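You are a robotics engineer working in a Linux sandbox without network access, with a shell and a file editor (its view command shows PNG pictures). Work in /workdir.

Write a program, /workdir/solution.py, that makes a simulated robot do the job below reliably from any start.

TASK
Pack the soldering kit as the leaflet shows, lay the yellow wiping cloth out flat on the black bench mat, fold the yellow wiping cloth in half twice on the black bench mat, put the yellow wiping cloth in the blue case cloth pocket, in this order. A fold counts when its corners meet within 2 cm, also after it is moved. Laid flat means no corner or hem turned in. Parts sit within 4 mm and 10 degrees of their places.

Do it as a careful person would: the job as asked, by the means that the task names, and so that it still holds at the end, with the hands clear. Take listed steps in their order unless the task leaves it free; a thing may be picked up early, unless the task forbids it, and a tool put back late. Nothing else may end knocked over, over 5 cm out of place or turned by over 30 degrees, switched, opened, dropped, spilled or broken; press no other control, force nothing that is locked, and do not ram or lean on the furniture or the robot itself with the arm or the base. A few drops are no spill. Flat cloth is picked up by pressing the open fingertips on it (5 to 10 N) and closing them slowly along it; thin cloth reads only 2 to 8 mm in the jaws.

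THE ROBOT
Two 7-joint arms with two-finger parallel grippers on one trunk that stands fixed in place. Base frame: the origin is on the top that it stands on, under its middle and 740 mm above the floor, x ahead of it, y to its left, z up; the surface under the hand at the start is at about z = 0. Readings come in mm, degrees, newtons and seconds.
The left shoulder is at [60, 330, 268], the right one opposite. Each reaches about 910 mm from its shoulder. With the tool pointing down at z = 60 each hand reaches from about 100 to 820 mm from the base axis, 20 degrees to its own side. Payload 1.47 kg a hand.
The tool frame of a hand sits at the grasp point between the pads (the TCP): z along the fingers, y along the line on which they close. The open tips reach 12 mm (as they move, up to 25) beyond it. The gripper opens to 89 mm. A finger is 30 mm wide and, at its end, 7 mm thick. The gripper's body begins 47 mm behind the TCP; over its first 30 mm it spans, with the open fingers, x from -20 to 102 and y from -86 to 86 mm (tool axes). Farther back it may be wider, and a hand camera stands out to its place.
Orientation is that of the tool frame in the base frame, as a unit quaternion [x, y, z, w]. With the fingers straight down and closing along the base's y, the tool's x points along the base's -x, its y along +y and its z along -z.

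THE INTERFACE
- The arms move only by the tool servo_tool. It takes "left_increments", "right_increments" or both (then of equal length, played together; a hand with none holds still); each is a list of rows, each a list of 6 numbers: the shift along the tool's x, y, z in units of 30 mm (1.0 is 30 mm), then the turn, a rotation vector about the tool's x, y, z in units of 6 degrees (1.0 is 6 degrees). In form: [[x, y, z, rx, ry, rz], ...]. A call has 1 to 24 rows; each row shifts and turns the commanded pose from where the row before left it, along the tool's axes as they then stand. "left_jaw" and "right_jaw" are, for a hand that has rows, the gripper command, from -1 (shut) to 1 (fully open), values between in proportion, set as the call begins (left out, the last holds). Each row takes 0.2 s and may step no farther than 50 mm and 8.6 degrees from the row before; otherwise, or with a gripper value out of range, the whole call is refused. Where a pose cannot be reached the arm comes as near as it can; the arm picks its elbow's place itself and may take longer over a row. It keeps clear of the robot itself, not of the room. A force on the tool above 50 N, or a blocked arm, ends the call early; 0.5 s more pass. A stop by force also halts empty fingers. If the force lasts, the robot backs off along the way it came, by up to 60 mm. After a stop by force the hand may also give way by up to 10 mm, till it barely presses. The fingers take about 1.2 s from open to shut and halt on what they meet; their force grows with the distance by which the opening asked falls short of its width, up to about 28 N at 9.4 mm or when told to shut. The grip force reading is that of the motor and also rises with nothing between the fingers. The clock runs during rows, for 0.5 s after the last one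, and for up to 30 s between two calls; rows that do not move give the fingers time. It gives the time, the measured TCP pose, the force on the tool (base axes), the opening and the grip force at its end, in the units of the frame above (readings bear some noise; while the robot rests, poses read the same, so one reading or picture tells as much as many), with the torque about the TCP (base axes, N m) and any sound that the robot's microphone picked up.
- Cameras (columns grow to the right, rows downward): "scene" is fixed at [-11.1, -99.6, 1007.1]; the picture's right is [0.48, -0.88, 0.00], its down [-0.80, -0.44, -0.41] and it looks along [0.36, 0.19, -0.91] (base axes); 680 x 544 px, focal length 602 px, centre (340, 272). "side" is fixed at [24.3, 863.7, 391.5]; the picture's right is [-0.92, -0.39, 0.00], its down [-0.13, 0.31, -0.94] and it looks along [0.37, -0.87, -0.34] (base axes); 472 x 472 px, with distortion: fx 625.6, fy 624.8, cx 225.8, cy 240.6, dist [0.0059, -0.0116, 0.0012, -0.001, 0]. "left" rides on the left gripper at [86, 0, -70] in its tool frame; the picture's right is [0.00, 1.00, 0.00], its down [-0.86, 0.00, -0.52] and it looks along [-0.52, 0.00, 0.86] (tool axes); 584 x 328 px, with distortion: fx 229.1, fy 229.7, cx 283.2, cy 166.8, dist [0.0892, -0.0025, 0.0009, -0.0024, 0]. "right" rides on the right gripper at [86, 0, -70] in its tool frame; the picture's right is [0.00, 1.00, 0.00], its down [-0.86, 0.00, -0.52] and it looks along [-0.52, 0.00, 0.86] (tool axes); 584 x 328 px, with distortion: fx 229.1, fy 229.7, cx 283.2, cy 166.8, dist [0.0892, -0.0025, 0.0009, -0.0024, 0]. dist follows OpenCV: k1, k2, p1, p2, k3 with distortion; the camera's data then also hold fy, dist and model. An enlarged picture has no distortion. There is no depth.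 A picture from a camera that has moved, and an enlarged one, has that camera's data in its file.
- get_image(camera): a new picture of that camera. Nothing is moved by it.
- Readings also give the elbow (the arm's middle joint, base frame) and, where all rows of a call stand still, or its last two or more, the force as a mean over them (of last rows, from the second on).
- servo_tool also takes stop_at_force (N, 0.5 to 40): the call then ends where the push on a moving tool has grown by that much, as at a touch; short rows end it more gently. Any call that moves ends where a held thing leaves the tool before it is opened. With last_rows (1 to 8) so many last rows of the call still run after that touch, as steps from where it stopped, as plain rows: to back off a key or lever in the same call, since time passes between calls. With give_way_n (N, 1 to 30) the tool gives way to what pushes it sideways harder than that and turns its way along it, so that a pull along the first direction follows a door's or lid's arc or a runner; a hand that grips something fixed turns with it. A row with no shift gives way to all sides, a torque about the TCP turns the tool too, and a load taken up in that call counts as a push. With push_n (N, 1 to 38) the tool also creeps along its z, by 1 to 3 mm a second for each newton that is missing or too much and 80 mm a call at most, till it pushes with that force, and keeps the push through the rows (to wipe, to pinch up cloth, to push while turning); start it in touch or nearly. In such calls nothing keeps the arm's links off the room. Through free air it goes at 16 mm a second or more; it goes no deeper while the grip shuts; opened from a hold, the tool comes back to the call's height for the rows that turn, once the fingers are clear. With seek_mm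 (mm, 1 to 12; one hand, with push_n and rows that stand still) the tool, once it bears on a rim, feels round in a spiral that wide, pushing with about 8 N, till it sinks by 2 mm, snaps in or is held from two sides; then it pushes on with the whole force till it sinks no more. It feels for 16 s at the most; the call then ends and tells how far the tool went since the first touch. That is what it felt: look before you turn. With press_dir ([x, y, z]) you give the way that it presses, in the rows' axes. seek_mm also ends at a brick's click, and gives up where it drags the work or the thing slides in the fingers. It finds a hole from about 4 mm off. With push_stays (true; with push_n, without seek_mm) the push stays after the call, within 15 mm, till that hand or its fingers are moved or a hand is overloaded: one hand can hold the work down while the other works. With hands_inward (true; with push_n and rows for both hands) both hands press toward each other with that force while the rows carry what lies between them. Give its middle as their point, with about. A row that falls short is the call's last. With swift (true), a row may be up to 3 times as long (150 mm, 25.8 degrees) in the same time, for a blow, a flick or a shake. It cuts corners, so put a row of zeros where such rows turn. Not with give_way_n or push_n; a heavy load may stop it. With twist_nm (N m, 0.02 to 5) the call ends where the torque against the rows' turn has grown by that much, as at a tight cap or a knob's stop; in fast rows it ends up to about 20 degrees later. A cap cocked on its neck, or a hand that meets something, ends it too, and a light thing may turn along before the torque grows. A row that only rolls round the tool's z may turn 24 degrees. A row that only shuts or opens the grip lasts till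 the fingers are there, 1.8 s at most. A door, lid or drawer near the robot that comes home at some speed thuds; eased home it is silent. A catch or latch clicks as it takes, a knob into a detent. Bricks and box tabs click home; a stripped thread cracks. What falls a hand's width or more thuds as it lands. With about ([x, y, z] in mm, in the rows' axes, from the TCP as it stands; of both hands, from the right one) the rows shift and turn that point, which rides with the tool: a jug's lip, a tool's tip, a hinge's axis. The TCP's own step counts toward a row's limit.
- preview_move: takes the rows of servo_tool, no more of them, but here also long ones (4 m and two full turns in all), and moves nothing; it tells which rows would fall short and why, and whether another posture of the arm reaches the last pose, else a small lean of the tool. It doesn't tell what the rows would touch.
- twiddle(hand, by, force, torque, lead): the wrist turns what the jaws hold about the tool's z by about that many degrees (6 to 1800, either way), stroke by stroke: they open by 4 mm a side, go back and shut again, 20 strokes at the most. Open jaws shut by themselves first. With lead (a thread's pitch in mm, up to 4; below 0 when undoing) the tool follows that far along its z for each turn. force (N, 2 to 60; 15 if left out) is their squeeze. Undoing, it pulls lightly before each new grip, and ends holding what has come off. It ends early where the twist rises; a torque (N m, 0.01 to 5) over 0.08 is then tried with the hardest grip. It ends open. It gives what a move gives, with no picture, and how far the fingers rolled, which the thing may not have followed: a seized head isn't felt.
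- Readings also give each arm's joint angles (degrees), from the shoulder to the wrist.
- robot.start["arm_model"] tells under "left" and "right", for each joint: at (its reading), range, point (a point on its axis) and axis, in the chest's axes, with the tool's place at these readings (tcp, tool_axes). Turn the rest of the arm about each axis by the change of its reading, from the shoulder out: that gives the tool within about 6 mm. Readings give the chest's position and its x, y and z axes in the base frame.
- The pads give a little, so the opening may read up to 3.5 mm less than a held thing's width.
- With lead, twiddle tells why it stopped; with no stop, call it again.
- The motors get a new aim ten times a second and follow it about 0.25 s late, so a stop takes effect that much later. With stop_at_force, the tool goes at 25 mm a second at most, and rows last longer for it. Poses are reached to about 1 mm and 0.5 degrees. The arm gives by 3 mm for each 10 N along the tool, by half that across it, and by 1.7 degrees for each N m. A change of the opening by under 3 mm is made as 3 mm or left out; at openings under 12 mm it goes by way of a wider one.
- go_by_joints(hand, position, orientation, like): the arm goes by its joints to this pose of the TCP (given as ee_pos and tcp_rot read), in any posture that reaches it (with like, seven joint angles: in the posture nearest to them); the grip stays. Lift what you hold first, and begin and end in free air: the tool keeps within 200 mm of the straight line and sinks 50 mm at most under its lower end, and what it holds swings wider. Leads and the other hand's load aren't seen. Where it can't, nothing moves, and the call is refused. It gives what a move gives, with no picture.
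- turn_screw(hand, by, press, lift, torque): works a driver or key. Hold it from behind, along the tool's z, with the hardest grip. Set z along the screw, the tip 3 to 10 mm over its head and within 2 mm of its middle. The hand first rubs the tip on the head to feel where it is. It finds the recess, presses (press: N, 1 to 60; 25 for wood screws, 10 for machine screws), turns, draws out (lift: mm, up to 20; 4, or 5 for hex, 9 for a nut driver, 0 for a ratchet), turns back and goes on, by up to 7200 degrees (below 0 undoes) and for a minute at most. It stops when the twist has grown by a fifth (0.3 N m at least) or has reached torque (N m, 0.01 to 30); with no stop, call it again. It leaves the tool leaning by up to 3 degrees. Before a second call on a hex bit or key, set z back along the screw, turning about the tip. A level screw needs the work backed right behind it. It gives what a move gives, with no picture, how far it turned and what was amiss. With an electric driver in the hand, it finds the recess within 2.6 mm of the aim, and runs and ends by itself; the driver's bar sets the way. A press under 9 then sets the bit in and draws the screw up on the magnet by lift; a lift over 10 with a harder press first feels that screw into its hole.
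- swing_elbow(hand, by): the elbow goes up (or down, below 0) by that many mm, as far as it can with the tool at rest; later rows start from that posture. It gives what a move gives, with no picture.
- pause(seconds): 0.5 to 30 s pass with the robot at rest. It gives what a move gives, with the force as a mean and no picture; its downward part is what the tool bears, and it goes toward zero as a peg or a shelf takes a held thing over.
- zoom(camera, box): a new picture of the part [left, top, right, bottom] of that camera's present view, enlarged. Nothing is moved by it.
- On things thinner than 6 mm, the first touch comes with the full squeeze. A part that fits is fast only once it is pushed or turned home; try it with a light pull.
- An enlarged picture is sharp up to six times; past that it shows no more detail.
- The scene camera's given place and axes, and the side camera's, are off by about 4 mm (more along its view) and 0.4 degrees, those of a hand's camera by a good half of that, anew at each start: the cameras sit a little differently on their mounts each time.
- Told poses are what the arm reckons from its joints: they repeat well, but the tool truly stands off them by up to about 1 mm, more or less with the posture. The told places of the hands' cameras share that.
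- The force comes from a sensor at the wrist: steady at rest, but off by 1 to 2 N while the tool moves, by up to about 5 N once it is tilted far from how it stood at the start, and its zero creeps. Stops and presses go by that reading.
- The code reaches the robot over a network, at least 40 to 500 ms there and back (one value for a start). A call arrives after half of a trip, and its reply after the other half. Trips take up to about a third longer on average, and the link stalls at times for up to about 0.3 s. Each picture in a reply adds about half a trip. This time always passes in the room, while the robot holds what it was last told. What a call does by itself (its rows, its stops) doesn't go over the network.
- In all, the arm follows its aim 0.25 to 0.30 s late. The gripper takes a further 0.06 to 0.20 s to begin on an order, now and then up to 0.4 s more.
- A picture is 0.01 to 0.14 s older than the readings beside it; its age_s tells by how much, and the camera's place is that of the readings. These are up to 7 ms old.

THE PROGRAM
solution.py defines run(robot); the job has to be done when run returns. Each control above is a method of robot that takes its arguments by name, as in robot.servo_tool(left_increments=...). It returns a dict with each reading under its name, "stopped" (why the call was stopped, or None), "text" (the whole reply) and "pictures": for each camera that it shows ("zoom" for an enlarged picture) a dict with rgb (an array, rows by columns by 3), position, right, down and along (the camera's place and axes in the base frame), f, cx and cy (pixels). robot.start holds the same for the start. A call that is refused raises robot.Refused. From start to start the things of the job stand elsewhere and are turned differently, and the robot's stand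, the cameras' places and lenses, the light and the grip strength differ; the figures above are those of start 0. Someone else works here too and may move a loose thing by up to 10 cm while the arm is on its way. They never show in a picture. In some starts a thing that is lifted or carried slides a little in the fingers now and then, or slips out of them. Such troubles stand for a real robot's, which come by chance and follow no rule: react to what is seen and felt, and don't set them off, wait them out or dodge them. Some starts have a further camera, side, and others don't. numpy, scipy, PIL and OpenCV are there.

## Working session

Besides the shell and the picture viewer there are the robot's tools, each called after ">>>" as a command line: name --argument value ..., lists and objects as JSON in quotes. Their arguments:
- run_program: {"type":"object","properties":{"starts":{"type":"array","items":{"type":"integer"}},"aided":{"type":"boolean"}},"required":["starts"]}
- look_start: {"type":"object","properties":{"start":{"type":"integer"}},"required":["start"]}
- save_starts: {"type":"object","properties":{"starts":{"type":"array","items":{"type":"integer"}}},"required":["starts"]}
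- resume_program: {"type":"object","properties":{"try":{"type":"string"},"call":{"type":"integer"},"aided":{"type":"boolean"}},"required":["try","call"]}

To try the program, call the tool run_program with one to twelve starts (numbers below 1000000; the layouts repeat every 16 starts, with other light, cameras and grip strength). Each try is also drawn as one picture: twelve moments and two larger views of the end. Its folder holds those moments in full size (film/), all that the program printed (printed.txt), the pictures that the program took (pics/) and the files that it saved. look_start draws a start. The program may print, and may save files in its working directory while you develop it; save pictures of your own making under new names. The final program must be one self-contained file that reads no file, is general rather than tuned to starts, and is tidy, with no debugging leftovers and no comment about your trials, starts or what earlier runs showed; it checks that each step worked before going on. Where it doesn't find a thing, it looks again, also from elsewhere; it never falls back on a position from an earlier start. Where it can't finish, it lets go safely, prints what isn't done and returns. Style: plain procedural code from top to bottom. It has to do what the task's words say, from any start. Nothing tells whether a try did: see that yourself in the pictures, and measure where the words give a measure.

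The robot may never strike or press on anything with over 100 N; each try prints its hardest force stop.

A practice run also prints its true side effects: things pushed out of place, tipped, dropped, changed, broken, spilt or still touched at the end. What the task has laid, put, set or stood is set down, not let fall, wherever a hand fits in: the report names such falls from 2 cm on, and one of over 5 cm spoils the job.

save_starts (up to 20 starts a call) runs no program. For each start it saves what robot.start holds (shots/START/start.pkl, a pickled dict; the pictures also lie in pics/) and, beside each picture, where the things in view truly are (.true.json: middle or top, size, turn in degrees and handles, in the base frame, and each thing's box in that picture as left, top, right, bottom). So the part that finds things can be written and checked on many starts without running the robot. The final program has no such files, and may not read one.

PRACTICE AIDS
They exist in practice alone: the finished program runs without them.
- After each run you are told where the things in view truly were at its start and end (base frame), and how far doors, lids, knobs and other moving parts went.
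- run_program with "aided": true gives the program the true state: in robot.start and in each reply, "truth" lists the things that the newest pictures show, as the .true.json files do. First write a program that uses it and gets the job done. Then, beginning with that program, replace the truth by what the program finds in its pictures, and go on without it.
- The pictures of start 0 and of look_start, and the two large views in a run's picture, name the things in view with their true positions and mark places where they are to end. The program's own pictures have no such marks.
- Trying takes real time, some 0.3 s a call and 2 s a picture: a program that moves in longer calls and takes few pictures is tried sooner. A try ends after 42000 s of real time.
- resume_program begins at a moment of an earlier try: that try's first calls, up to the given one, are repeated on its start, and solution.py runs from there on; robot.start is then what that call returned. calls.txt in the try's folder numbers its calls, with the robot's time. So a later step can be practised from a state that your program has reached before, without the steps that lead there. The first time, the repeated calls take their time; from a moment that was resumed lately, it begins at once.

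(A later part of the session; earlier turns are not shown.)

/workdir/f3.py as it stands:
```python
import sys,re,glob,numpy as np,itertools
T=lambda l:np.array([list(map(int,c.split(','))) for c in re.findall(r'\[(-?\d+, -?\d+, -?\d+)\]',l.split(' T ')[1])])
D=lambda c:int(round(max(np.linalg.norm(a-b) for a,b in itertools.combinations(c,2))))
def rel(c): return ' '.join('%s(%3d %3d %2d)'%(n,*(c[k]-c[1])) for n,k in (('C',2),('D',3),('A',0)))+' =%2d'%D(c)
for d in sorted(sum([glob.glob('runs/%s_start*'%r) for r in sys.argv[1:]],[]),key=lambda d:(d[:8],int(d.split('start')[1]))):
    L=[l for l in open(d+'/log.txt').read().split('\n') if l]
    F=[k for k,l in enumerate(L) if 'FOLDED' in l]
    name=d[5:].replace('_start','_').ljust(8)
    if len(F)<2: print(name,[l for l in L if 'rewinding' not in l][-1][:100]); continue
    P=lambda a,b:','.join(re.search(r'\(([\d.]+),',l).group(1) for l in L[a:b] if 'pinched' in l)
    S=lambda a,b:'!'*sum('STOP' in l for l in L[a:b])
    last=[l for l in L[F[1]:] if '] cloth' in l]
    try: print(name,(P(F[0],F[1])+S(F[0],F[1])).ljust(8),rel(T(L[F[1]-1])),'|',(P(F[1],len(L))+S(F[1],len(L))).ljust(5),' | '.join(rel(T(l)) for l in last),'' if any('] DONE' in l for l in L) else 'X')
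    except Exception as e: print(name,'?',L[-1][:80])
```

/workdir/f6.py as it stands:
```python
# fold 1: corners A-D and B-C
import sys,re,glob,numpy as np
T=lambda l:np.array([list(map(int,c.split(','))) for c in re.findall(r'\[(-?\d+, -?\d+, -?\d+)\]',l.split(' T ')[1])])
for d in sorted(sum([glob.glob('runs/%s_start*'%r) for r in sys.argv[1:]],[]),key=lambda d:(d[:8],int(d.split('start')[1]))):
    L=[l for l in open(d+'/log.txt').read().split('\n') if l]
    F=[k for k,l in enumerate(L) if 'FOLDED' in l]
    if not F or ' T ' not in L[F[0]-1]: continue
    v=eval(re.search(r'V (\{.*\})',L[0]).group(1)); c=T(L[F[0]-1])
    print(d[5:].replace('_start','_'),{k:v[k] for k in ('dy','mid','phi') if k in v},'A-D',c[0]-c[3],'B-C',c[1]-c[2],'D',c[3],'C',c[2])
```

>>> run_program --starts '[3458,3483,3501,3518,3535,3536,3553,3571,3589,3608,3626,3644]' --aided true

```text
start 3458: the program ran to its end; ended at 715 s after 475 calls; force stops 1, the hardest at 50 N; side effects: none; picture: runs/056_start3458/film.png
truly, at the start (base frame, mm): orange gas can middle [353.0, -46.0, 55.0], turned 63.0 degrees; heat gel bottle middle [300.0, 157.0, 40.0], turned 151.0 degrees; red fitting brush middle [269.0, 68.0, 13.0], turned -103.0 degrees; blue fitting brush middle [240.0, -13.0, 13.0], turned -92.0 degrees; small flux tin middle [386.0, 68.0, 18.0], turned -91.0 degrees; green solder reel middle [393.0, 159.0, 23.0], turned 167.0 degrees; red tape spool middle [424.0, -3.0, 14.0], turned -36.0 degrees; brown abrasive block middle [174.0, -62.0, 15.0], turned -7.0 degrees; small olive box middle [197.0, 145.0, 16.0], turned -27.0 degrees; yellow wiping cloth middle [309.0, -221.0, 6.0], its own corners [[175.0, -148.0, 3.0], [168.0, -327.0, 1.0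], [441.0, -354.0, 1.0], [446.0, -119.0, 4.0]], 64% lying open; black bench mat top [322.0, 0.0, 2.0], turned 90.0 degrees; blue case cloth pocket top [431.0, 330.0, 4.0], turned 90.0 degrees; soldering kit leaflet middle [595.0, -10.0, 133.0], turned -90.0 degrees; yellow pipe tail middle [363.0, -386.0, 49.0], turned 90.0 degrees; blue soldering case middle [345.0, 330.0, 19.0], turned -90.0 degrees; blue pipe tail middle [311.0, -386.0, 49.0], turned 90.0 degrees
truly, at the end (base frame, mm): orange gas can middle [316.0, 405.0, 57.0], turned 67.0 degrees; heat gel bottle middle [315.0, 344.0, 42.0], turned 150.0 degrees; red fitting brush middle [315.0, 292.0, 64.0], turned 176.0 degrees; blue fitting brush middle [314.0, 248.0, 64.0], turned -180.0 degrees; small flux tin middle [253.0, 401.0, 20.0], turned -92.0 degrees; green solder reel middle [252.0, 326.0, 25.0], turned 168.0 degrees; red tape spool middle [252.0, 258.0, 16.0], turned -37.0 degrees; brown abrasive block middle [196.0, 378.0, 17.0], turned -90.0 degrees; small olive box middle [195.0, 275.0, 18.0], turned 90.0 degrees; yellow wiping cloth middle [422.0, 315.0, 10.0], its own corners [[357.0, 398.0, 8.0], [367.0, 399.0, 16.0], [361.0, 393.0, 21.0], [374.0, 393.0, 5.0]], 26% lying open; black bench mat top [322.0, 0.0, 2.0], turned 90.0 degrees; blue case cloth pocket top [431.0, 330.0, 4.0], turned 90.0 degrees; manifold leaflet middle [509.0, -670.0, 133.0], turned -90.0 degrees; push-fit stop end middle [194.0, -553.0, 15.0], turned 90.0 degrees; pressure reducer leaflet middle [468.0, 805.0, 133.0], turned -90.0 degrees; blue pipe tail middle [311.0, -386.0, 49.0], turned 90.0 degrees

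start 3483: the program ran to its end; ended at 620 s after 423 calls; force stops 0; side effects: none; picture: runs/056_start3483/film.png
truly, at the start (base frame, mm): orange gas can middle [417.0, -236.0, 55.0], turned -126.0 degrees; heat gel bottle middle [177.0, -150.0, 40.0], turned 168.0 degrees; red fitting brush middle [275.0, -120.0, 13.0], turned -89.0 degrees; blue fitting brush middle [278.0, -178.0, 13.0], turned -83.0 degrees; small flux tin middle [385.0, -162.0, 18.0], turned 90.0 degrees; green solder reel middle [430.0, -90.0, 23.0], turned 159.0 degrees; red tape spool middle [346.0, -257.0, 14.0], turned 71.0 degrees; brown abrasive block middle [208.0, -238.0, 15.0], turned 170.0 degrees; small olive box middle [268.0, -49.0, 16.0], turned -135.0 degrees; yellow wiping cloth middle [309.0, -421.0, 6.0], its own corners [[175.0, -348.0, 3.0], [168.0, -527.0, 1.0], [441.0, -554.0, 1.0], [446.0, -319.0, 4.0]], 64% lying open; black bench mat top [323.0, -200.0, 2.0], turned 90.0 degrees; blue case cloth pocket top [431.0, 130.0, 4.0], turned 90.0 degrees; yellow pipe tail middle [363.0, -586.0, 49.0], turned 90.0 degrees; blue pipe tail middle [311.0, -586.0, 49.0], turned 90.0 degrees; red pipe tail middle [259.0, -586.0, 49.0], turned 90.0 degrees; white pipe liner middle [363.0, -634.0, 17.0], turned 90.0 degrees
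truly, at the end (base frame, mm): orange gas can middle [315.0, 203.0, 57.0], turned -126.0 degrees; heat gel bottle middle [315.0, 142.0, 42.0], turned 168.0 degrees; red fitting brush middle [315.0, 93.0, 64.0], turned 179.0 degrees; blue fitting brush middle [314.0, 49.0, 64.0], turned -180.0 degrees; small flux tin middle [254.0, 200.0, 20.0], turned 90.0 degrees; green solder reel middle [253.0, 127.0, 25.0], turned 160.0 degrees; red tape spool middle [253.0, 59.0, 16.0], turned 73.0 degrees; brown abrasive block middle [196.0, 177.0, 17.0], turned 90.0 degrees; small olive box middle [196.0, 75.0, 18.0], turned -90.0 degrees; yellow wiping cloth middle [432.0, 119.0, 10.0], its own corners [[376.0, 200.0, 5.0], [376.0, 204.0, 17.0], [368.0, 192.0, 14.0], [382.0, 199.0, 5.0]], 25% lying open; black bench mat top [323.0, -200.0, 2.0], turned 90.0 degrees; blue case cloth pocket top [431.0, 130.0, 4.0], turned 90.0 degrees; pressure reducer leaflet middle [468.0, 605.0, 133.0], turned -90.0 degrees; blue pipe tail middle [311.0, -586.0, 49.0], turned 90.0 degrees; yellow pipe tail middle [363.0, -586.0, 49.0], turned 90.0 degrees; red pipe tail middle [259.0, -586.0, 49.0], turned 90.0 degrees

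start 3501: the program ran to its end; ended at 678 s after 450 calls; force stops 2, the hardest at 50 N; side effects: none; picture: runs/056_start3501/film.png
truly, at the start (base frame, mm): orange gas can middle [250.0, 136.0, 55.0], turned -14.0 degrees; heat gel bottle middle [410.0, 126.0, 40.0], turned 23.0 degrees; red fitting brush middle [288.0, 69.0, 13.0], turned -90.0 degrees; blue fitting brush middle [286.0, -3.0, 13.0], turned -90.0 degrees; small flux tin middle [402.0, 56.0, 18.0], turned -2.0 degrees; green solder reel middle [356.0, -70.0, 23.0], turned 85.0 degrees; red tape spool middle [154.0, 45.0, 14.0], turned 54.0 degrees; brown abrasive block middle [247.0, -91.0, 15.0], turned -33.0 degrees; small olive box middle [165.0, 146.0, 16.0], turned -16.0 degrees; yellow wiping cloth middle [339.0, -221.0, 10.0], its own corners [[207.0, -139.0, 3.0], [196.0, -319.0, 1.0], [468.0, -352.0, 1.0], [479.0, -119.0, 3.0]], 64% lying open; black bench mat top [323.0, 0.0, 2.0], turned 90.0 degrees; blue case cloth pocket top [431.0, 330.0, 4.0], turned 90.0 degrees; soldering kit leaflet middle [595.0, -10.0, 133.0], turned -90.0 degrees; blue soldering case middle [345.0, 330.0, 19.0], turned -90.0 degrees; yellow pipe tail middle [363.0, -386.0, 49.0], turned 90.0 degrees; blue pipe tail middle [311.0, -386.0, 49.0], turned 90.0 degrees
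truly, at the end (base frame, mm): orange gas can middle [315.0, 404.0, 57.0], turned -14.0 degrees; heat gel bottle middle [315.0, 342.0, 42.0], turned 21.0 degrees; red fitting brush middle [316.0, 292.0, 64.0], turned -178.0 degrees; blue fitting brush middle [315.0, 248.0, 64.0], turned -180.0 degrees; small flux tin middle [252.0, 400.0, 20.0], turned -6.0 degrees; green solder reel middle [252.0, 326.0, 25.0], turned 85.0 degrees; red tape spool middle [252.0, 258.0, 16.0], turned 52.0 degrees; brown abrasive block middle [197.0, 379.0, 17.0], turned -89.0 degrees; small olive box middle [196.0, 276.0, 18.0], turned -90.0 degrees; yellow wiping cloth middle [377.0, 144.0, 15.0], its own corners [[306.0, 171.0, 3.0], [303.0, 140.0, 27.0], [424.0, 91.0, 20.0], [317.0, 155.0, 3.0]], 23% lying open; black bench mat top [323.0, 0.0, 2.0], turned 90.0 degrees; blue case cloth pocket top [432.0, 330.0, 4.0], turned 90.0 degrees; manifold leaflet middle [509.0, -670.0, 133.0], turned -90.0 degrees; new cartridge middle [205.0, 665.0, 30.0], turned 90.0 degrees; push-fit stop end middle [194.0, -553.0, 15.0], turned 90.0 degrees; blue pipe tail middle [311.0, -386.0, 49.0], turned 90.0 degrees
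Not done: the cloth is not in the pocket

start 3518: the program ran to its end; ended at 914 s after 458 calls; force stops 0; side effects: none; picture: runs/056_start3518/film.png
truly, at the start (base frame, mm): orange gas can middle [407.0, 72.0, 55.0], turned -15.0 degrees; heat gel bottle middle [372.0, 142.0, 40.0], turned 36.0 degrees; red fitting brush middle [303.0, 54.0, 13.0], turned -81.0 degrees; blue fitting brush middle [368.0, -4.0, 13.0], turned -90.0 degrees; small flux tin middle [161.0, 74.0, 18.0], turned 126.0 degrees; green solder reel middle [298.0, 134.0, 23.0], turned 163.0 degrees; red tape spool middle [263.0, -79.0, 14.0], turned -82.0 degrees; brown abrasive block middle [201.0, -99.0, 15.0], turned -98.0 degrees; small olive box middle [215.0, 148.0, 16.0], turned -6.0 degrees; yellow wiping cloth middle [335.0, -220.0, 10.0], its own corners [[215.0, -136.0, 16.0], [192.0, -320.0, 1.0], [464.0, -350.0, 1.0], [475.0, -121.0, 3.0]], 64% lying open; black bench mat top [322.0, 0.0, 2.0], turned 90.0 degrees; blue case cloth pocket top [431.0, 330.0, 4.0], turned 90.0 degrees; soldering kit leaflet middle [595.0, -10.0, 133.0], turned -90.0 degrees; blue soldering case middle [345.0, 330.0, 19.0], turned -90.0 degrees; yellow pipe tail middle [363.0, -386.0, 49.0], turned 90.0 degrees; blue pipe tail middle [311.0, -386.0, 49.0], turned 90.0 degrees
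truly, at the end (base frame, mm): orange gas can middle [316.0, 404.0, 57.0], turned -15.0 degrees; heat gel bottle middle [315.0, 343.0, 42.0], turned 36.0 degrees; red fitting brush middle [315.0, 292.0, 64.0], turned 179.0 degrees; blue fitting brush middle [315.0, 247.0, 64.0], turned -177.0 degrees; small flux tin middle [253.0, 400.0, 20.0], turned 127.0 degrees; green solder reel middle [253.0, 327.0, 25.0], turned 162.0 degrees; red tape spool middle [252.0, 257.0, 16.0], turned -81.0 degrees; brown abrasive block middle [197.0, 378.0, 17.0], turned -91.0 degrees; small olive box middle [196.0, 276.0, 18.0], turned -90.0 degrees; yellow wiping cloth middle [435.0, 318.0, 10.0], its own corners [[366.0, 400.0, 5.0], [380.0, 404.0, 9.0], [375.0, 398.0, 12.0], [372.0, 389.0, 5.0]], 27% lying open; black bench mat top [322.0, 0.0, 2.0], turned 90.0 degrees; blue case cloth pocket top [431.0, 330.0, 4.0], turned 90.0 degrees; manifold leaflet middle [509.0, -670.0, 133.0], turned -90.0 degrees; new cartridge middle [205.0, 665.0, 30.0], turned 90.0 degrees; push-fit stop end middle [194.0, -553.0, 15.0], turned 90.0 degrees; pressure reducer leaflet middle [468.0, 805.0, 133.0], turned -90.0 degrees
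Not done: the cloth is not in the pocket

start 3535: the program ran to its end; ended at 720 s after 444 calls; force stops 1, the hardest at 50 N; side effects: none; picture: runs/056_start3535/film.png
truly, at the start (base frame, mm): orange gas can middle [439.0, -145.0, 55.0], turned 21.0 degrees; heat gel bottle middle [458.0, 14.0, 40.0], turned 153.0 degrees; red fitting brush middle [272.0, -26.0, 13.0], turned -97.0 degrees; blue fitting brush middle [237.0, -79.0, 13.0], turned -85.0 degrees; small flux tin middle [353.0, -159.0, 18.0], turned -89.0 degrees; green solder reel middle [388.0, -37.0, 23.0], turned -59.0 degrees; red tape spool middle [203.0, 37.0, 14.0], turned -10.0 degrees; brown abrasive block middle [301.0, 50.0, 15.0], turned -175.0 degrees; small olive box middle [260.0, -192.0, 16.0], turned -12.0 degrees; yellow wiping cloth middle [309.0, -321.0, 6.0], its own corners [[175.0, -248.0, 3.0], [168.0, -427.0, 1.0], [441.0, -454.0, 1.0], [446.0, -219.0, 4.0]], 64% lying open; black bench mat top [323.0, -100.0, 2.0], turned 90.0 degrees; blue case cloth pocket top [431.0, 230.0, 4.0], turned 90.0 degrees; yellow pipe tail middle [363.0, -486.0, 49.0], turned 90.0 degrees; soldering kit leaflet middle [595.0, -110.0, 133.0], turned -90.0 degrees; blue pipe tail middle [311.0, -486.0, 49.0], turned 90.0 degrees; red pipe tail middle [259.0, -486.0, 49.0], turned 90.0 degrees
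truly, at the end (base frame, mm): orange gas can middle [315.0, 305.0, 57.0], turned 22.0 degrees; heat gel bottle middle [314.0, 243.0, 42.0], turned 151.0 degrees; red fitting brush middle [314.0, 193.0, 64.0], turned -180.0 degrees; blue fitting brush middle [314.0, 148.0, 64.0], turned 180.0 degrees; small flux tin middle [253.0, 301.0, 20.0], turned -90.0 degrees; green solder reel middle [254.0, 226.0, 25.0], turned -60.0 degrees; red tape spool middle [254.0, 157.0, 16.0], turned 4.0 degrees; brown abrasive block middle [197.0, 278.0, 17.0], turned 90.0 degrees; small olive box middle [195.0, 176.0, 18.0], turned -90.0 degrees; yellow wiping cloth middle [419.0, 191.0, 16.0], its own corners [[372.0, 294.0, 10.0], [381.0, 302.0, 17.0], [390.0, 301.0, 18.0], [318.0, 112.0, 32.0]], 32% lying open; black bench mat top [323.0, -100.0, 2.0], turned 90.0 degrees; blue case cloth pocket top [431.0, 230.0, 4.0], turned 90.0 degrees; pressure reducer leaflet middle [468.0, 705.0, 133.0], turned -90.0 degrees; blue pipe tail middle [311.0, -486.0, 49.0], turned 90.0 degrees; yellow pipe tail middle [363.0, -486.0, 49.0], turned 90.0 degrees; red pipe tail middle [259.0, -486.0, 49.0], turned 90.0 degrees
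Not done: the cloth is not in the pocket

start 3536: the program ran to its end; ended at 669 s after 438 calls; force stops 0; side effects: none; picture: runs/056_start3536/film.png
truly, at the start (base frame, mm): orange gas can middle [416.0, -84.0, 55.0], turned -84.0 degrees; heat gel bottle middle [418.0, 152.0, 40.0], turned -45.0 degrees; red fitting brush middle [262.0, 80.0, 13.0], turned -93.0 degrees; blue fitting brush middle [235.0, 25.0, 13.0], turned -85.0 degrees; small flux tin middle [388.0, 42.0, 18.0], turned 101.0 degrees; green solder reel middle [335.0, 143.0, 23.0], turned 116.0 degrees; red tape spool middle [408.0, -26.0, 14.0], turned -177.0 degrees; brown abrasive block middle [288.0, -53.0, 15.0], turned -81.0 degrees; small olive box middle [221.0, 145.0, 16.0], turned 37.0 degrees; yellow wiping cloth middle [309.0, -221.0, 6.0], its own corners [[175.0, -148.0, 3.0], [168.0, -327.0, 1.0], [441.0, -354.0, 1.0], [446.0, -119.0, 4.0]], 64% lying open; black bench mat top [322.0, 0.0, 2.0], turned 90.0 degrees; blue case cloth pocket top [431.0, 330.0, 4.0], turned 90.0 degrees; soldering kit leaflet middle [595.0, -10.0, 133.0], turned -90.0 degrees; yellow pipe tail middle [363.0, -386.0, 49.0], turned 90.0 degrees; blue pipe tail middle [311.0, -386.0, 49.0], turned 90.0 degrees; red pipe tail middle [259.0, -386.0, 49.0], turned 90.0 degrees
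truly, at the end (base frame, mm): orange gas can middle [314.0, 403.0, 57.0], turned -84.0 degrees; heat gel bottle middle [315.0, 343.0, 42.0], turned -46.0 degrees; red fitting brush middle [315.0, 291.0, 64.0], turned 172.0 degrees; blue fitting brush middle [315.0, 247.0, 64.0], turned 174.0 degrees; small flux tin middle [252.0, 400.0, 20.0], turned 103.0 degrees; green solder reel middle [252.0, 326.0, 25.0], turned 9.0 degrees; red tape spool middle [254.0, 257.0, 16.0], turned -165.0 degrees; brown abrasive block middle [196.0, 378.0, 17.0], turned -90.0 degrees; small olive box middle [196.0, 276.0, 18.0], turned 90.0 degrees; yellow wiping cloth middle [427.0, 320.0, 11.0], its own corners [[369.0, 406.0, 5.0], [374.0, 404.0, 14.0], [370.0, 393.0, 21.0], [381.0, 401.0, 5.0]], 25% lying open; black bench mat top [322.0, 0.0, 2.0], turned 90.0 degrees; blue case cloth pocket top [431.0, 330.0, 4.0], turned 90.0 degrees; manifold leaflet middle [509.0, -670.0, 133.0], turned -90.0 degrees; push-fit stop end middle [194.0, -553.0, 15.0], turned 90.0 degrees; blue pipe tail middle [311.0, -386.0, 49.0], turned 90.0 degrees; yellow pipe tail middle [363.0, -386.0, 49.0], turned 90.0 degrees

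start 3553: the program ran to its end; ended at 629 s after 484 calls; force stops 2, the hardest at 50 N; side effects: none; picture: runs/056_start3553/film.png
truly, at the start (base frame, mm): orange gas can middle [440.0, -15.0, 55.0], turned 139.0 degrees; heat gel bottle middle [247.0, -41.0, 40.0], turned -171.0 degrees; red fitting brush middle [275.0, 75.0, 13.0], turned -90.0 degrees; blue fitting brush middle [287.0, 25.0, 13.0], turned -93.0 degrees; small flux tin middle [424.0, 114.0, 18.0], turned -41.0 degrees; green solder reel middle [228.0, 134.0, 23.0], turned 167.0 degrees; red tape spool middle [327.0, 138.0, 14.0], turned 10.0 degrees; brown abrasive block middle [147.0, 41.0, 15.0], turned 78.0 degrees; small olive box middle [148.0, 140.0, 16.0], turned -98.0 degrees; yellow wiping cloth middle [303.0, -232.0, 9.0], its own corners [[169.0, -156.0, 3.0], [162.0, -336.0, 1.0], [434.0, -363.0, 1.0], [440.0, -128.0, 3.0]], 64% lying open; black bench mat top [323.0, 0.0, 2.0], turned 90.0 degrees; blue case cloth pocket top [431.0, 330.0, 4.0], turned 90.0 degrees; blue soldering case middle [345.0, 330.0, 19.0], turned -90.0 degrees; soldering kit leaflet middle [595.0, -10.0, 133.0], turned -90.0 degrees; yellow pipe tail middle [363.0, -386.0, 49.0], turned 90.0 degrees; blue pipe tail middle [311.0, -386.0, 49.0], turned 90.0 degrees
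truly, at the end (base frame, mm): orange gas can middle [315.0, 404.0, 57.0], turned 139.0 degrees; heat gel bottle middle [315.0, 343.0, 42.0], turned -171.0 degrees; red fitting brush middle [315.0, 292.0, 64.0], turned 180.0 degrees; blue fitting brush middle [316.0, 248.0, 64.0], turned 180.0 degrees; small flux tin middle [251.0, 400.0, 20.0], turned -41.0 degrees; green solder reel middle [253.0, 326.0, 25.0], turned 168.0 degrees; red tape spool middle [252.0, 258.0, 16.0], turned 12.0 degrees; brown abrasive block middle [196.0, 379.0, 17.0], turned 90.0 degrees; small olive box middle [195.0, 275.0, 18.0], turned -89.0 degrees; yellow wiping cloth middle [436.0, 317.0, 10.0], its own corners [[366.0, 394.0, 15.0], [395.0, 392.0, 21.0], [369.0, 393.0, 18.0], [371.0, 398.0, 5.0]], 28% lying open; black bench mat top [323.0, 0.0, 2.0], turned 90.0 degrees; blue case cloth pocket top [432.0, 330.0, 4.0], turned 90.0 degrees; manifold leaflet middle [509.0, -670.0, 133.0], turned -90.0 degrees; pressure reducer leaflet middle [469.0, 805.0, 133.0], turned -90.0 degrees; push-fit stop end middle [194.0, -553.0, 15.0], turned 90.0 degrees; blue pipe tail middle [311.0, -386.0, 49.0], turned 90.0 degrees

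start 3571: the program ran to its end; ended at 830 s after 531 calls; force stops 0; side effects: none; picture: runs/056_start3571/film.png
truly, at the start (base frame, mm): orange gas can middle [390.0, 126.0, 55.0], turned 40.0 degrees; heat gel bottle middle [376.0, 191.0, 40.0], turned 178.0 degrees; red fitting brush middle [274.0, 161.0, 13.0], turned -105.0 degrees; blue fitting brush middle [270.0, 102.0, 13.0], turned -94.0 degrees; small flux tin middle [361.0, 23.0, 18.0], turned -59.0 degrees; green solder reel middle [417.0, 265.0, 23.0], turned 90.0 degrees; red tape spool middle [172.0, 187.0, 14.0], turned -177.0 degrees; brown abrasive block middle [213.0, 31.0, 15.0], turned -50.0 degrees; small olive box middle [217.0, 251.0, 16.0], turned -154.0 degrees; yellow wiping cloth middle [257.0, -123.0, 10.0], its own corners [[124.0, -45.0, 1.0], [117.0, -227.0, 1.0], [390.0, -250.0, 1.0], [392.0, -16.0, 3.0]], 64% lying open; black bench mat top [322.0, 100.0, 2.0], turned 90.0 degrees; blue case cloth pocket top [431.0, 430.0, 4.0], turned 90.0 degrees; soldering kit leaflet middle [595.0, 90.0, 133.0], turned -90.0 degrees; blue soldering case middle [345.0, 430.0, 19.0], turned -90.0 degrees; yellow pipe tail middle [363.0, -286.0, 49.0], turned 90.0 degrees; blue pipe tail middle [311.0, -286.0, 49.0], turned 90.0 degrees
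truly, at the end (base frame, mm): orange gas can middle [315.0, 505.0, 57.0], turned 39.0 degrees; heat gel bottle middle [314.0, 444.0, 42.0], turned 177.0 degrees; red fitting brush middle [314.0, 393.0, 64.0], turned -178.0 degrees; blue fitting brush middle [314.0, 348.0, 64.0], turned -172.0 degrees; small flux tin middle [251.0, 500.0, 20.0], turned -56.0 degrees; green solder reel middle [251.0, 426.0, 25.0], turned 84.0 degrees; red tape spool middle [252.0, 357.0, 16.0], turned -116.0 degrees; brown abrasive block middle [195.0, 477.0, 17.0], turned -90.0 degrees; small olive box middle [196.0, 375.0, 18.0], turned -89.0 degrees; yellow wiping cloth middle [432.0, 415.0, 10.0], its own corners [[358.0, 492.0, 13.0], [387.0, 501.0, 5.0], [375.0, 396.0, 20.0], [368.0, 495.0, 5.0]], 25% lying open; black bench mat top [322.0, 100.0, 2.0], turned 90.0 degrees; blue case cloth pocket top [431.0, 430.0, 4.0], turned 90.0 degrees; manifold leaflet middle [509.0, -570.0, 133.0], turned -90.0 degrees; yellow valve handle middle [188.0, -610.0, 10.0], turned -99.0 degrees; blue soldering case middle [345.0, 430.0, 19.0], turned -90.0 degrees; white pipe liner middle [311.0, -334.0, 17.0], turned 90.0 degrees

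start 3589: the program ran to its end; ended at 564 s after 394 calls; force stops 0; side effects: none; picture: runs/056_start3589/film.png
truly, at the start (base frame, mm): orange gas can middle [145.0, -132.0, 54.0], turned -35.0 degrees; heat gel bottle middle [379.0, -120.0, 40.0], turned -20.0 degrees; red fitting brush middle [277.0, -82.0, 13.0], turned -87.0 degrees; blue fitting brush middle [264.0, -140.0, 13.0], turned -88.0 degrees; small flux tin middle [361.0, -231.0, 18.0], turned -56.0 degrees; green solder reel middle [396.0, -11.0, 23.0], turned 60.0 degrees; red tape spool middle [308.0, -7.0, 14.0], turned 142.0 degrees; brown abrasive block middle [266.0, -235.0, 15.0], turned 95.0 degrees; small olive box middle [193.0, 25.0, 16.0], turned -14.0 degrees; yellow wiping cloth middle [297.0, -385.0, 9.0], its own corners [[164.0, -305.0, 3.0], [154.0, -486.0, 1.0], [426.0, -516.0, 1.0], [434.0, -282.0, 3.0]], 64% lying open; black bench mat top [323.0, -150.0, 2.0], turned 90.0 degrees; blue case cloth pocket top [431.0, 180.0, 4.0], turned 90.0 degrees; soldering kit leaflet middle [595.0, -160.0, 133.0], turned -90.0 degrees; yellow pipe tail middle [363.0, -536.0, 49.0], turned 90.0 degrees; blue pipe tail middle [311.0, -536.0, 49.0], turned 90.0 degrees; white pipe liner middle [363.0, -584.0, 17.0], turned 90.0 degrees
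truly, at the end (base frame, mm): orange gas can middle [314.0, 255.0, 57.0], turned -35.0 degrees; heat gel bottle middle [316.0, 193.0, 42.0], turned -20.0 degrees; red fitting brush middle [316.0, 143.0, 64.0], turned -178.0 degrees; blue fitting brush middle [316.0, 99.0, 64.0], turned -178.0 degrees; small flux tin middle [253.0, 251.0, 20.0], turned -60.0 degrees; green solder reel middle [253.0, 176.0, 25.0], turned 60.0 degrees; red tape spool middle [253.0, 107.0, 16.0], turned 141.0 degrees; brown abrasive block middle [196.0, 228.0, 17.0], turned 89.0 degrees; small olive box middle [195.0, 125.0, 18.0], turned -90.0 degrees; yellow wiping cloth middle [433.0, 170.0, 9.0], its own corners [[362.0, 249.0, 6.0], [374.0, 249.0, 9.0], [373.0, 245.0, 22.0], [367.0, 247.0, 5.0]], 26% lying open; black bench mat top [323.0, -150.0, 2.0], turned 90.0 degrees; blue case cloth pocket top [431.0, 180.0, 4.0], turned 90.0 degrees; pressure reducer leaflet middle [468.0, 655.0, 133.0], turned -90.0 degrees; blue pipe tail middle [311.0, -536.0, 49.0], turned 90.0 degrees; yellow pipe tail middle [363.0, -536.0, 49.0], turned 90.0 degrees; red pipe tail middle [259.0, -536.0, 49.0], turned 90.0 degrees

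start 3608: the program ran to its end; ended at 685 s after 499 calls; force stops 1, the hardest at 50 N; side effects: none; picture: runs/056_start3608/film.png
truly, at the start (base frame, mm): orange gas can middle [393.0, 209.0, 55.0], turned 156.0 degrees; heat gel bottle middle [258.0, 232.0, 40.0], turned -124.0 degrees; red fitting brush middle [275.0, 175.0, 13.0], turned -90.0 degrees; blue fitting brush middle [278.0, 135.0, 13.0], turned -90.0 degrees; small flux tin middle [440.0, 27.0, 18.0], turned -74.0 degrees; green solder reel middle [411.0, 129.0, 23.0], turned -109.0 degrees; red tape spool middle [297.0, 6.0, 14.0], turned -52.0 degrees; brown abrasive block middle [185.0, 56.0, 15.0], turned 13.0 degrees; small olive box middle [153.0, 169.0, 16.0], turned -138.0 degrees; yellow wiping cloth middle [262.0, -131.0, 9.0], its own corners [[128.0, -57.0, 1.0], [123.0, -239.0, 1.0], [396.0, -259.0, 1.0], [395.0, -24.0, 3.0]], 63% lying open; black bench mat top [322.0, 100.0, 2.0], turned 90.0 degrees; blue case cloth pocket top [431.0, 430.0, 4.0], turned 90.0 degrees; soldering kit leaflet middle [595.0, 90.0, 133.0], turned -90.0 degrees; blue soldering case middle [345.0, 430.0, 19.0], turned -90.0 degrees; yellow pipe tail middle [363.0, -286.0, 49.0], turned 90.0 degrees; blue pipe tail middle [311.0, -286.0, 49.0], turned 90.0 degrees
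truly, at the end (base frame, mm): orange gas can middle [314.0, 505.0, 57.0], turned 157.0 degrees; heat gel bottle middle [314.0, 444.0, 42.0], turned -124.0 degrees; red fitting brush middle [315.0, 392.0, 64.0], turned 167.0 degrees; blue fitting brush middle [316.0, 348.0, 64.0], turned 156.0 degrees; small flux tin middle [253.0, 502.0, 20.0], turned -74.0 degrees; green solder reel middle [252.0, 427.0, 25.0], turned -109.0 degrees; red tape spool middle [253.0, 358.0, 16.0], turned -51.0 degrees; brown abrasive block middle [195.0, 477.0, 17.0], turned 90.0 degrees; small olive box middle [196.0, 374.0, 18.0], turned -91.0 degrees; yellow wiping cloth middle [429.0, 408.0, 11.0], its own corners [[372.0, 498.0, 5.0], [368.0, 495.0, 9.0], [363.0, 490.0, 7.0], [345.0, 402.0, 33.0]], 29% lying open; black bench mat top [322.0, 100.0, 2.0], turned 90.0 degrees; blue case cloth pocket top [431.0, 430.0, 4.0], turned 90.0 degrees; manifold leaflet middle [509.0, -570.0, 133.0], turned -90.0 degrees; yellow valve handle middle [188.0, -610.0, 10.0], turned -99.0 degrees; blue soldering case middle [345.0, 430.0, 19.0], turned -90.0 degrees; push-fit stop end middle [182.0, -400.0, 15.0], turned 90.0 degrees

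start 3626: the program ran to its end; ended at 685 s after 451 calls; force stops 0; side effects: none; picture: runs/056_start3626/film.png
truly, at the start (base frame, mm): orange gas can middle [400.0, 23.0, 55.0], turned 100.0 degrees; heat gel bottle middle [413.0, 119.0, 40.0], turned 48.0 degrees; red fitting brush middle [272.0, 64.0, 13.0], turned -105.0 degrees; blue fitting brush middle [273.0, -33.0, 13.0], turned -107.0 degrees; small flux tin middle [423.0, -58.0, 18.0], turned -27.0 degrees; green solder reel middle [290.0, 146.0, 23.0], turned 38.0 degrees; red tape spool middle [149.0, 45.0, 14.0], turned -128.0 degrees; brown abrasive block middle [146.0, -36.0, 15.0], turned 162.0 degrees; small olive box middle [182.0, 160.0, 16.0], turned 69.0 degrees; yellow wiping cloth middle [309.0, -221.0, 6.0], its own corners [[175.0, -148.0, 3.0], [168.0, -327.0, 1.0], [441.0, -354.0, 1.0], [446.0, -119.0, 4.0]], 64% lying open; black bench mat top [322.0, 0.0, 2.0], turned 90.0 degrees; blue case cloth pocket top [431.0, 330.0, 4.0], turned 90.0 degrees; blue soldering case middle [345.0, 330.0, 19.0], turned -90.0 degrees; soldering kit leaflet middle [595.0, -10.0, 133.0], turned -90.0 degrees; yellow pipe tail middle [363.0, -386.0, 49.0], turned 90.0 degrees; blue pipe tail middle [311.0, -386.0, 49.0], turned 90.0 degrees
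truly, at the end (base frame, mm): orange gas can middle [316.0, 405.0, 57.0], turned 99.0 degrees; heat gel bottle middle [314.0, 344.0, 42.0], turned 48.0 degrees; red fitting brush middle [315.0, 292.0, 64.0], turned 178.0 degrees; blue fitting brush middle [316.0, 249.0, 64.0], turned 178.0 degrees; small flux tin middle [252.0, 399.0, 20.0], turned -28.0 degrees; green solder reel middle [253.0, 326.0, 25.0], turned 38.0 degrees; red tape spool middle [252.0, 258.0, 16.0], turned -115.0 degrees; brown abrasive block middle [196.0, 378.0, 17.0], turned 90.0 degrees; small olive box middle [195.0, 276.0, 18.0], turned 90.0 degrees; yellow wiping cloth middle [424.0, 317.0, 10.0], its own corners [[360.0, 401.0, 5.0], [376.0, 403.0, 7.0], [364.0, 389.0, 21.0], [361.0, 396.0, 5.0]], 26% lying open; black bench mat top [322.0, 0.0, 2.0], turned 90.0 degrees; blue case cloth pocket top [431.0, 330.0, 4.0], turned 90.0 degrees; manifold leaflet middle [509.0, -670.0, 133.0], turned -90.0 degrees; blue pipe tail middle [311.0, -386.0, 49.0], turned 90.0 degrees; yellow pipe tail middle [363.0, -386.0, 49.0], turned 90.0 degrees; push-fit stop end middle [182.0, -606.0, 15.0], turned 90.0 degrees

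start 3644: the program ran to its end; ended at 867 s after 624 calls; force stops 1, the hardest at 50 N; side effects: none; picture: runs/056_start3644/film.png
truly, at the start (base frame, mm): orange gas can middle [455.0, -57.0, 55.0], turned 147.0 degrees; heat gel bottle middle [426.0, 22.0, 40.0], turned 18.0 degrees; red fitting brush middle [281.0, 63.0, 13.0], turned -71.0 degrees; blue fitting brush middle [280.0, 0.0, 13.0], turned -90.0 degrees; small flux tin middle [353.0, -80.0, 18.0], turned 10.0 degrees; green solder reel middle [382.0, 130.0, 23.0], turned -97.0 degrees; red tape spool middle [153.0, -70.0, 14.0], turned 13.0 degrees; brown abrasive block middle [244.0, -71.0, 15.0], turned 41.0 degrees; small olive box middle [214.0, 135.0, 16.0], turned -163.0 degrees; yellow wiping cloth middle [309.0, -221.0, 6.0], its own corners [[175.0, -148.0, 3.0], [168.0, -327.0, 1.0], [441.0, -354.0, 1.0], [446.0, -119.0, 4.0]], 64% lying open; black bench mat top [322.0, 0.0, 2.0], turned 90.0 degrees; blue case cloth pocket top [431.0, 330.0, 4.0], turned 90.0 degrees; soldering kit leaflet middle [595.0, -10.0, 133.0], turned -90.0 degrees; blue soldering case middle [345.0, 330.0, 19.0], turned -90.0 degrees; yellow pipe tail middle [363.0, -386.0, 49.0], turned 90.0 degrees; blue pipe tail middle [311.0, -386.0, 49.0], turned 90.0 degrees
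truly, at the end (base frame, mm): orange gas can middle [315.0, 405.0, 57.0], turned 148.0 degrees; heat gel bottle middle [314.0, 344.0, 42.0], turned 18.0 degrees; red fitting brush middle [315.0, 292.0, 64.0], turned -176.0 degrees; blue fitting brush middle [315.0, 247.0, 64.0], turned 180.0 degrees; small flux tin middle [254.0, 399.0, 20.0], turned -50.0 degrees; green solder reel middle [253.0, 327.0, 25.0], turned -97.0 degrees; red tape spool middle [253.0, 256.0, 16.0], turned 15.0 degrees; brown abrasive block middle [196.0, 377.0, 17.0], turned 90.0 degrees; small olive box middle [195.0, 276.0, 18.0], turned -90.0 degrees; yellow wiping cloth middle [427.0, 313.0, 9.0], its own corners [[357.0, 397.0, 9.0], [372.0, 397.0, 10.0], [367.0, 382.0, 11.0], [364.0, 400.0, 5.0]], 27% lying open; black bench mat top [322.0, 0.0, 2.0], turned 90.0 degrees; blue case cloth pocket top [431.0, 330.0, 4.0], turned 90.0 degrees; manifold leaflet middle [509.0, -670.0, 133.0], turned -90.0 degrees; new cartridge middle [205.0, 665.0, 30.0], turned 90.0 degrees; blue pipe tail middle [311.0, -386.0, 49.0], turned 90.0 degrees; yellow pipe tail middle [363.0, -386.0, 49.0], turned 90.0 degrees
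```

```bash
cd /workdir; cp -r src bak/src_056 2>/dev/null; ls; wc -l src/*; python3 f3.py 056; python3 f6.py 056
```

```text
bak
build.sh
cl.sh
cl2.sh
cl3.sh
cl4.sh
cl5.sh
col.py
dev.py
dry.py
e0.py
e1.py
e10.py
e11.py
e12.py
e13.py
e14.py
e1c.py
e2.py
e3.py
e4.py
e5.py
e6.py
e7.py
e8.py
e9z.py
ed.py
ex.sh
exp.py
f1.py
f10.py
f3.py
f4.py
f5.py
f6.py
f7.py
f8.py
f9.py
fitcase.py
go.sh
go2.sh
h14.py
lib0.py
mock.py
mont.py
p1.py
p2.py
pics
plan.py
qc.py
res.sh
res2.sh
rr.py
runs
shots
show.sh
solution.py
sp.py
spc.sh
src
st.sh
start0
t1.py
t10.py
t11.py
t2.py
t20.py
t21.py
t22.py
t23.py
t24.py
t25.py
t26.py
t27.py
t28.py
t3.py
t30.py
t31.py
t32.py
t33.py
t34.py
t35.py
t36.py
t4.py
t40.py
t41.py
t42.py
t43.py
t44.py
t45.py
t5.py
t50.py
t51.py
t52.py
t53.py
t54.py
t6.py
t60.py
t61.py
t62.py
t63.py
t7.py
t70.py
t8.py
t9.py
tr.py
truth.py
v
vis0.py
  146 src/a_head.py
  230 src/b_vision.py
  173 src/c_find.py
  292 src/d_motion.py
  168 src/e_look.py
  387 src/f_pack.py
  468 src/g_cloth.py
   29 src/y_run.py
   44 src/z_dev.py
 1937 total
056_3458 10.4,4.4 C(  7  -9  8) D(  2   1 -3) A( -5   5 -1) =21 | 4.4!  C( -9  -8  1) D(  6  -8 -17) A( -8   1 -8) =23 | C( -6  -6  5) D(  7  -6 -11) A(-10  -1 -8) =21 
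056_3483 9.9,3.5  C( -6 -12  5) D(  0  -2 -4) A( -9  -2 -1) =15 | 4.5   C( -8 -12 -3) D(  6  -5 -12) A(  0  -4 -12) =18 
056_3501 9.9,8.4,3.7 C( 45 -36 51) D(-10  -4 -3) A(-14   2  0) =87 | !     C(121 -49 -7) D( 14  15 -24) A(  3  31 -24) =144 X
056_3518 5.1      C( -1  -7  9) D(-14  -8 -3) A(-17  -6  4) =18 | 3.9   C( -5  -6  3) D( -8 -15 -4) A(-14  -4 -4) =17 X
056_3535 3.3      C( 25  -4 16) D( -5 -19 -2) A( -6  -3 -2) =38 | 3.6   C(  9  -1  1) D(-63 -190 15) A( -9  -8 -7) =203 X
056_3536 9.6,4.0  C( -3 -10  4) D( -3   0 -3) A( -7   3 -1) =14 | 4.8   C( -4 -11  7) D(  7  -3 -9) A( -5   2 -9) =21 
056_3553 6.0      C(-23  -4 -6) D(-25   5 -11) A(-33   0 -8) =34 | 7.2   C(-26   1 -3) D(-24   6 -16) A(-29   2 -6) =30 
056_3571 8.3,9.6,5.7 C( -9 -98 14) D(-14   0 -1) A(-25  -7  5) =99 | 6.8   C(-12 -105 15) D(-19  -6  0) A(-29  -9  8) =107 
056_3589 5.2      C(  3  -6  4) D( -7  -5 -3) A(-11  -3  0) =15 | 6.5   C( -1  -4 13) D( -7  -2 -4) A(-12   0 -3) =20 
056_3608 9.0,4.5  C(  1  -5  8) D(-14  -6 -3) A( -6   2 -1) =19 | 3.5   C( -5  -5 -2) D(-23 -93 24) A(  4   3 -4) =104 
056_3626 9.9,3.7  C(  1 -15  8) D(  1  -3 -5) A( -5   0 -3) =20 | 4.4   C(-12 -14 14) D(-15  -7 -2) A(-16  -2 -2) =23 
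056_3644 2.4,3.5! C( -6 -15  3) D( -9  10 -4) A(-21  -3  3) =26 | 6.4   C( -5 -15  1) D( -8   3 -5) A(-15   0 -1) =19 
056_3458 {'mid': 0} A-D [-5  8  2] B-C [-3 13  2] D [-11 160   3] C [ -14 -177    8]
056_3483 {'mid': 0} A-D [-6  4  3] B-C [-1 11  1] D [ -8 162   3] C [ -14 -177    8]
056_3501 {'mid': 0} A-D [-4  7  3] B-C [-2 12  2] D [-13 159   3] C [ -13 -179    8]
056_3518 {'mid': 4} A-D [2 8 8] B-C [-2 12  3] D [ -9 162   3] C [ -14 -177    6]
056_3535 {'mid': -4} A-D [-1 16  4] B-C [-22  17   0] D [  1 152   3] C [   5 -185    4]
056_3536 {'mid': 0} A-D [-4  5  2] B-C [-2 10  2] D [-10 161   3] C [ -15 -177    8]
056_3553 {'mid': 0} A-D [-7 -3  4] B-C [21  4 -8] D [ -6 166   3] C [ -18 -172   14]
056_3571 {'mid': 0} A-D [-2  9  7] B-C [-2 16  2] D [-13 154   3] C [ -11 -184    9]
056_3589 {'mid': 0} A-D [0 9 6] B-C [-2 14  3] D [-13 156   3] C [ -11 -181    6]
056_3608 {'mid': 4} A-D [10 11  6] B-C [-2 17  2] D [  4 156   3] C [   0 -182   11]
056_3626 {'mid': -4} A-D [-5  6  2] B-C [-2  9  2] D [-10 158   3] C [ -15 -180    7]
056_3644 {'mid': 0} A-D [-4  6  5] B-C [-3 10  1] D [-10 162   3] C [ -13 -177    8]
```

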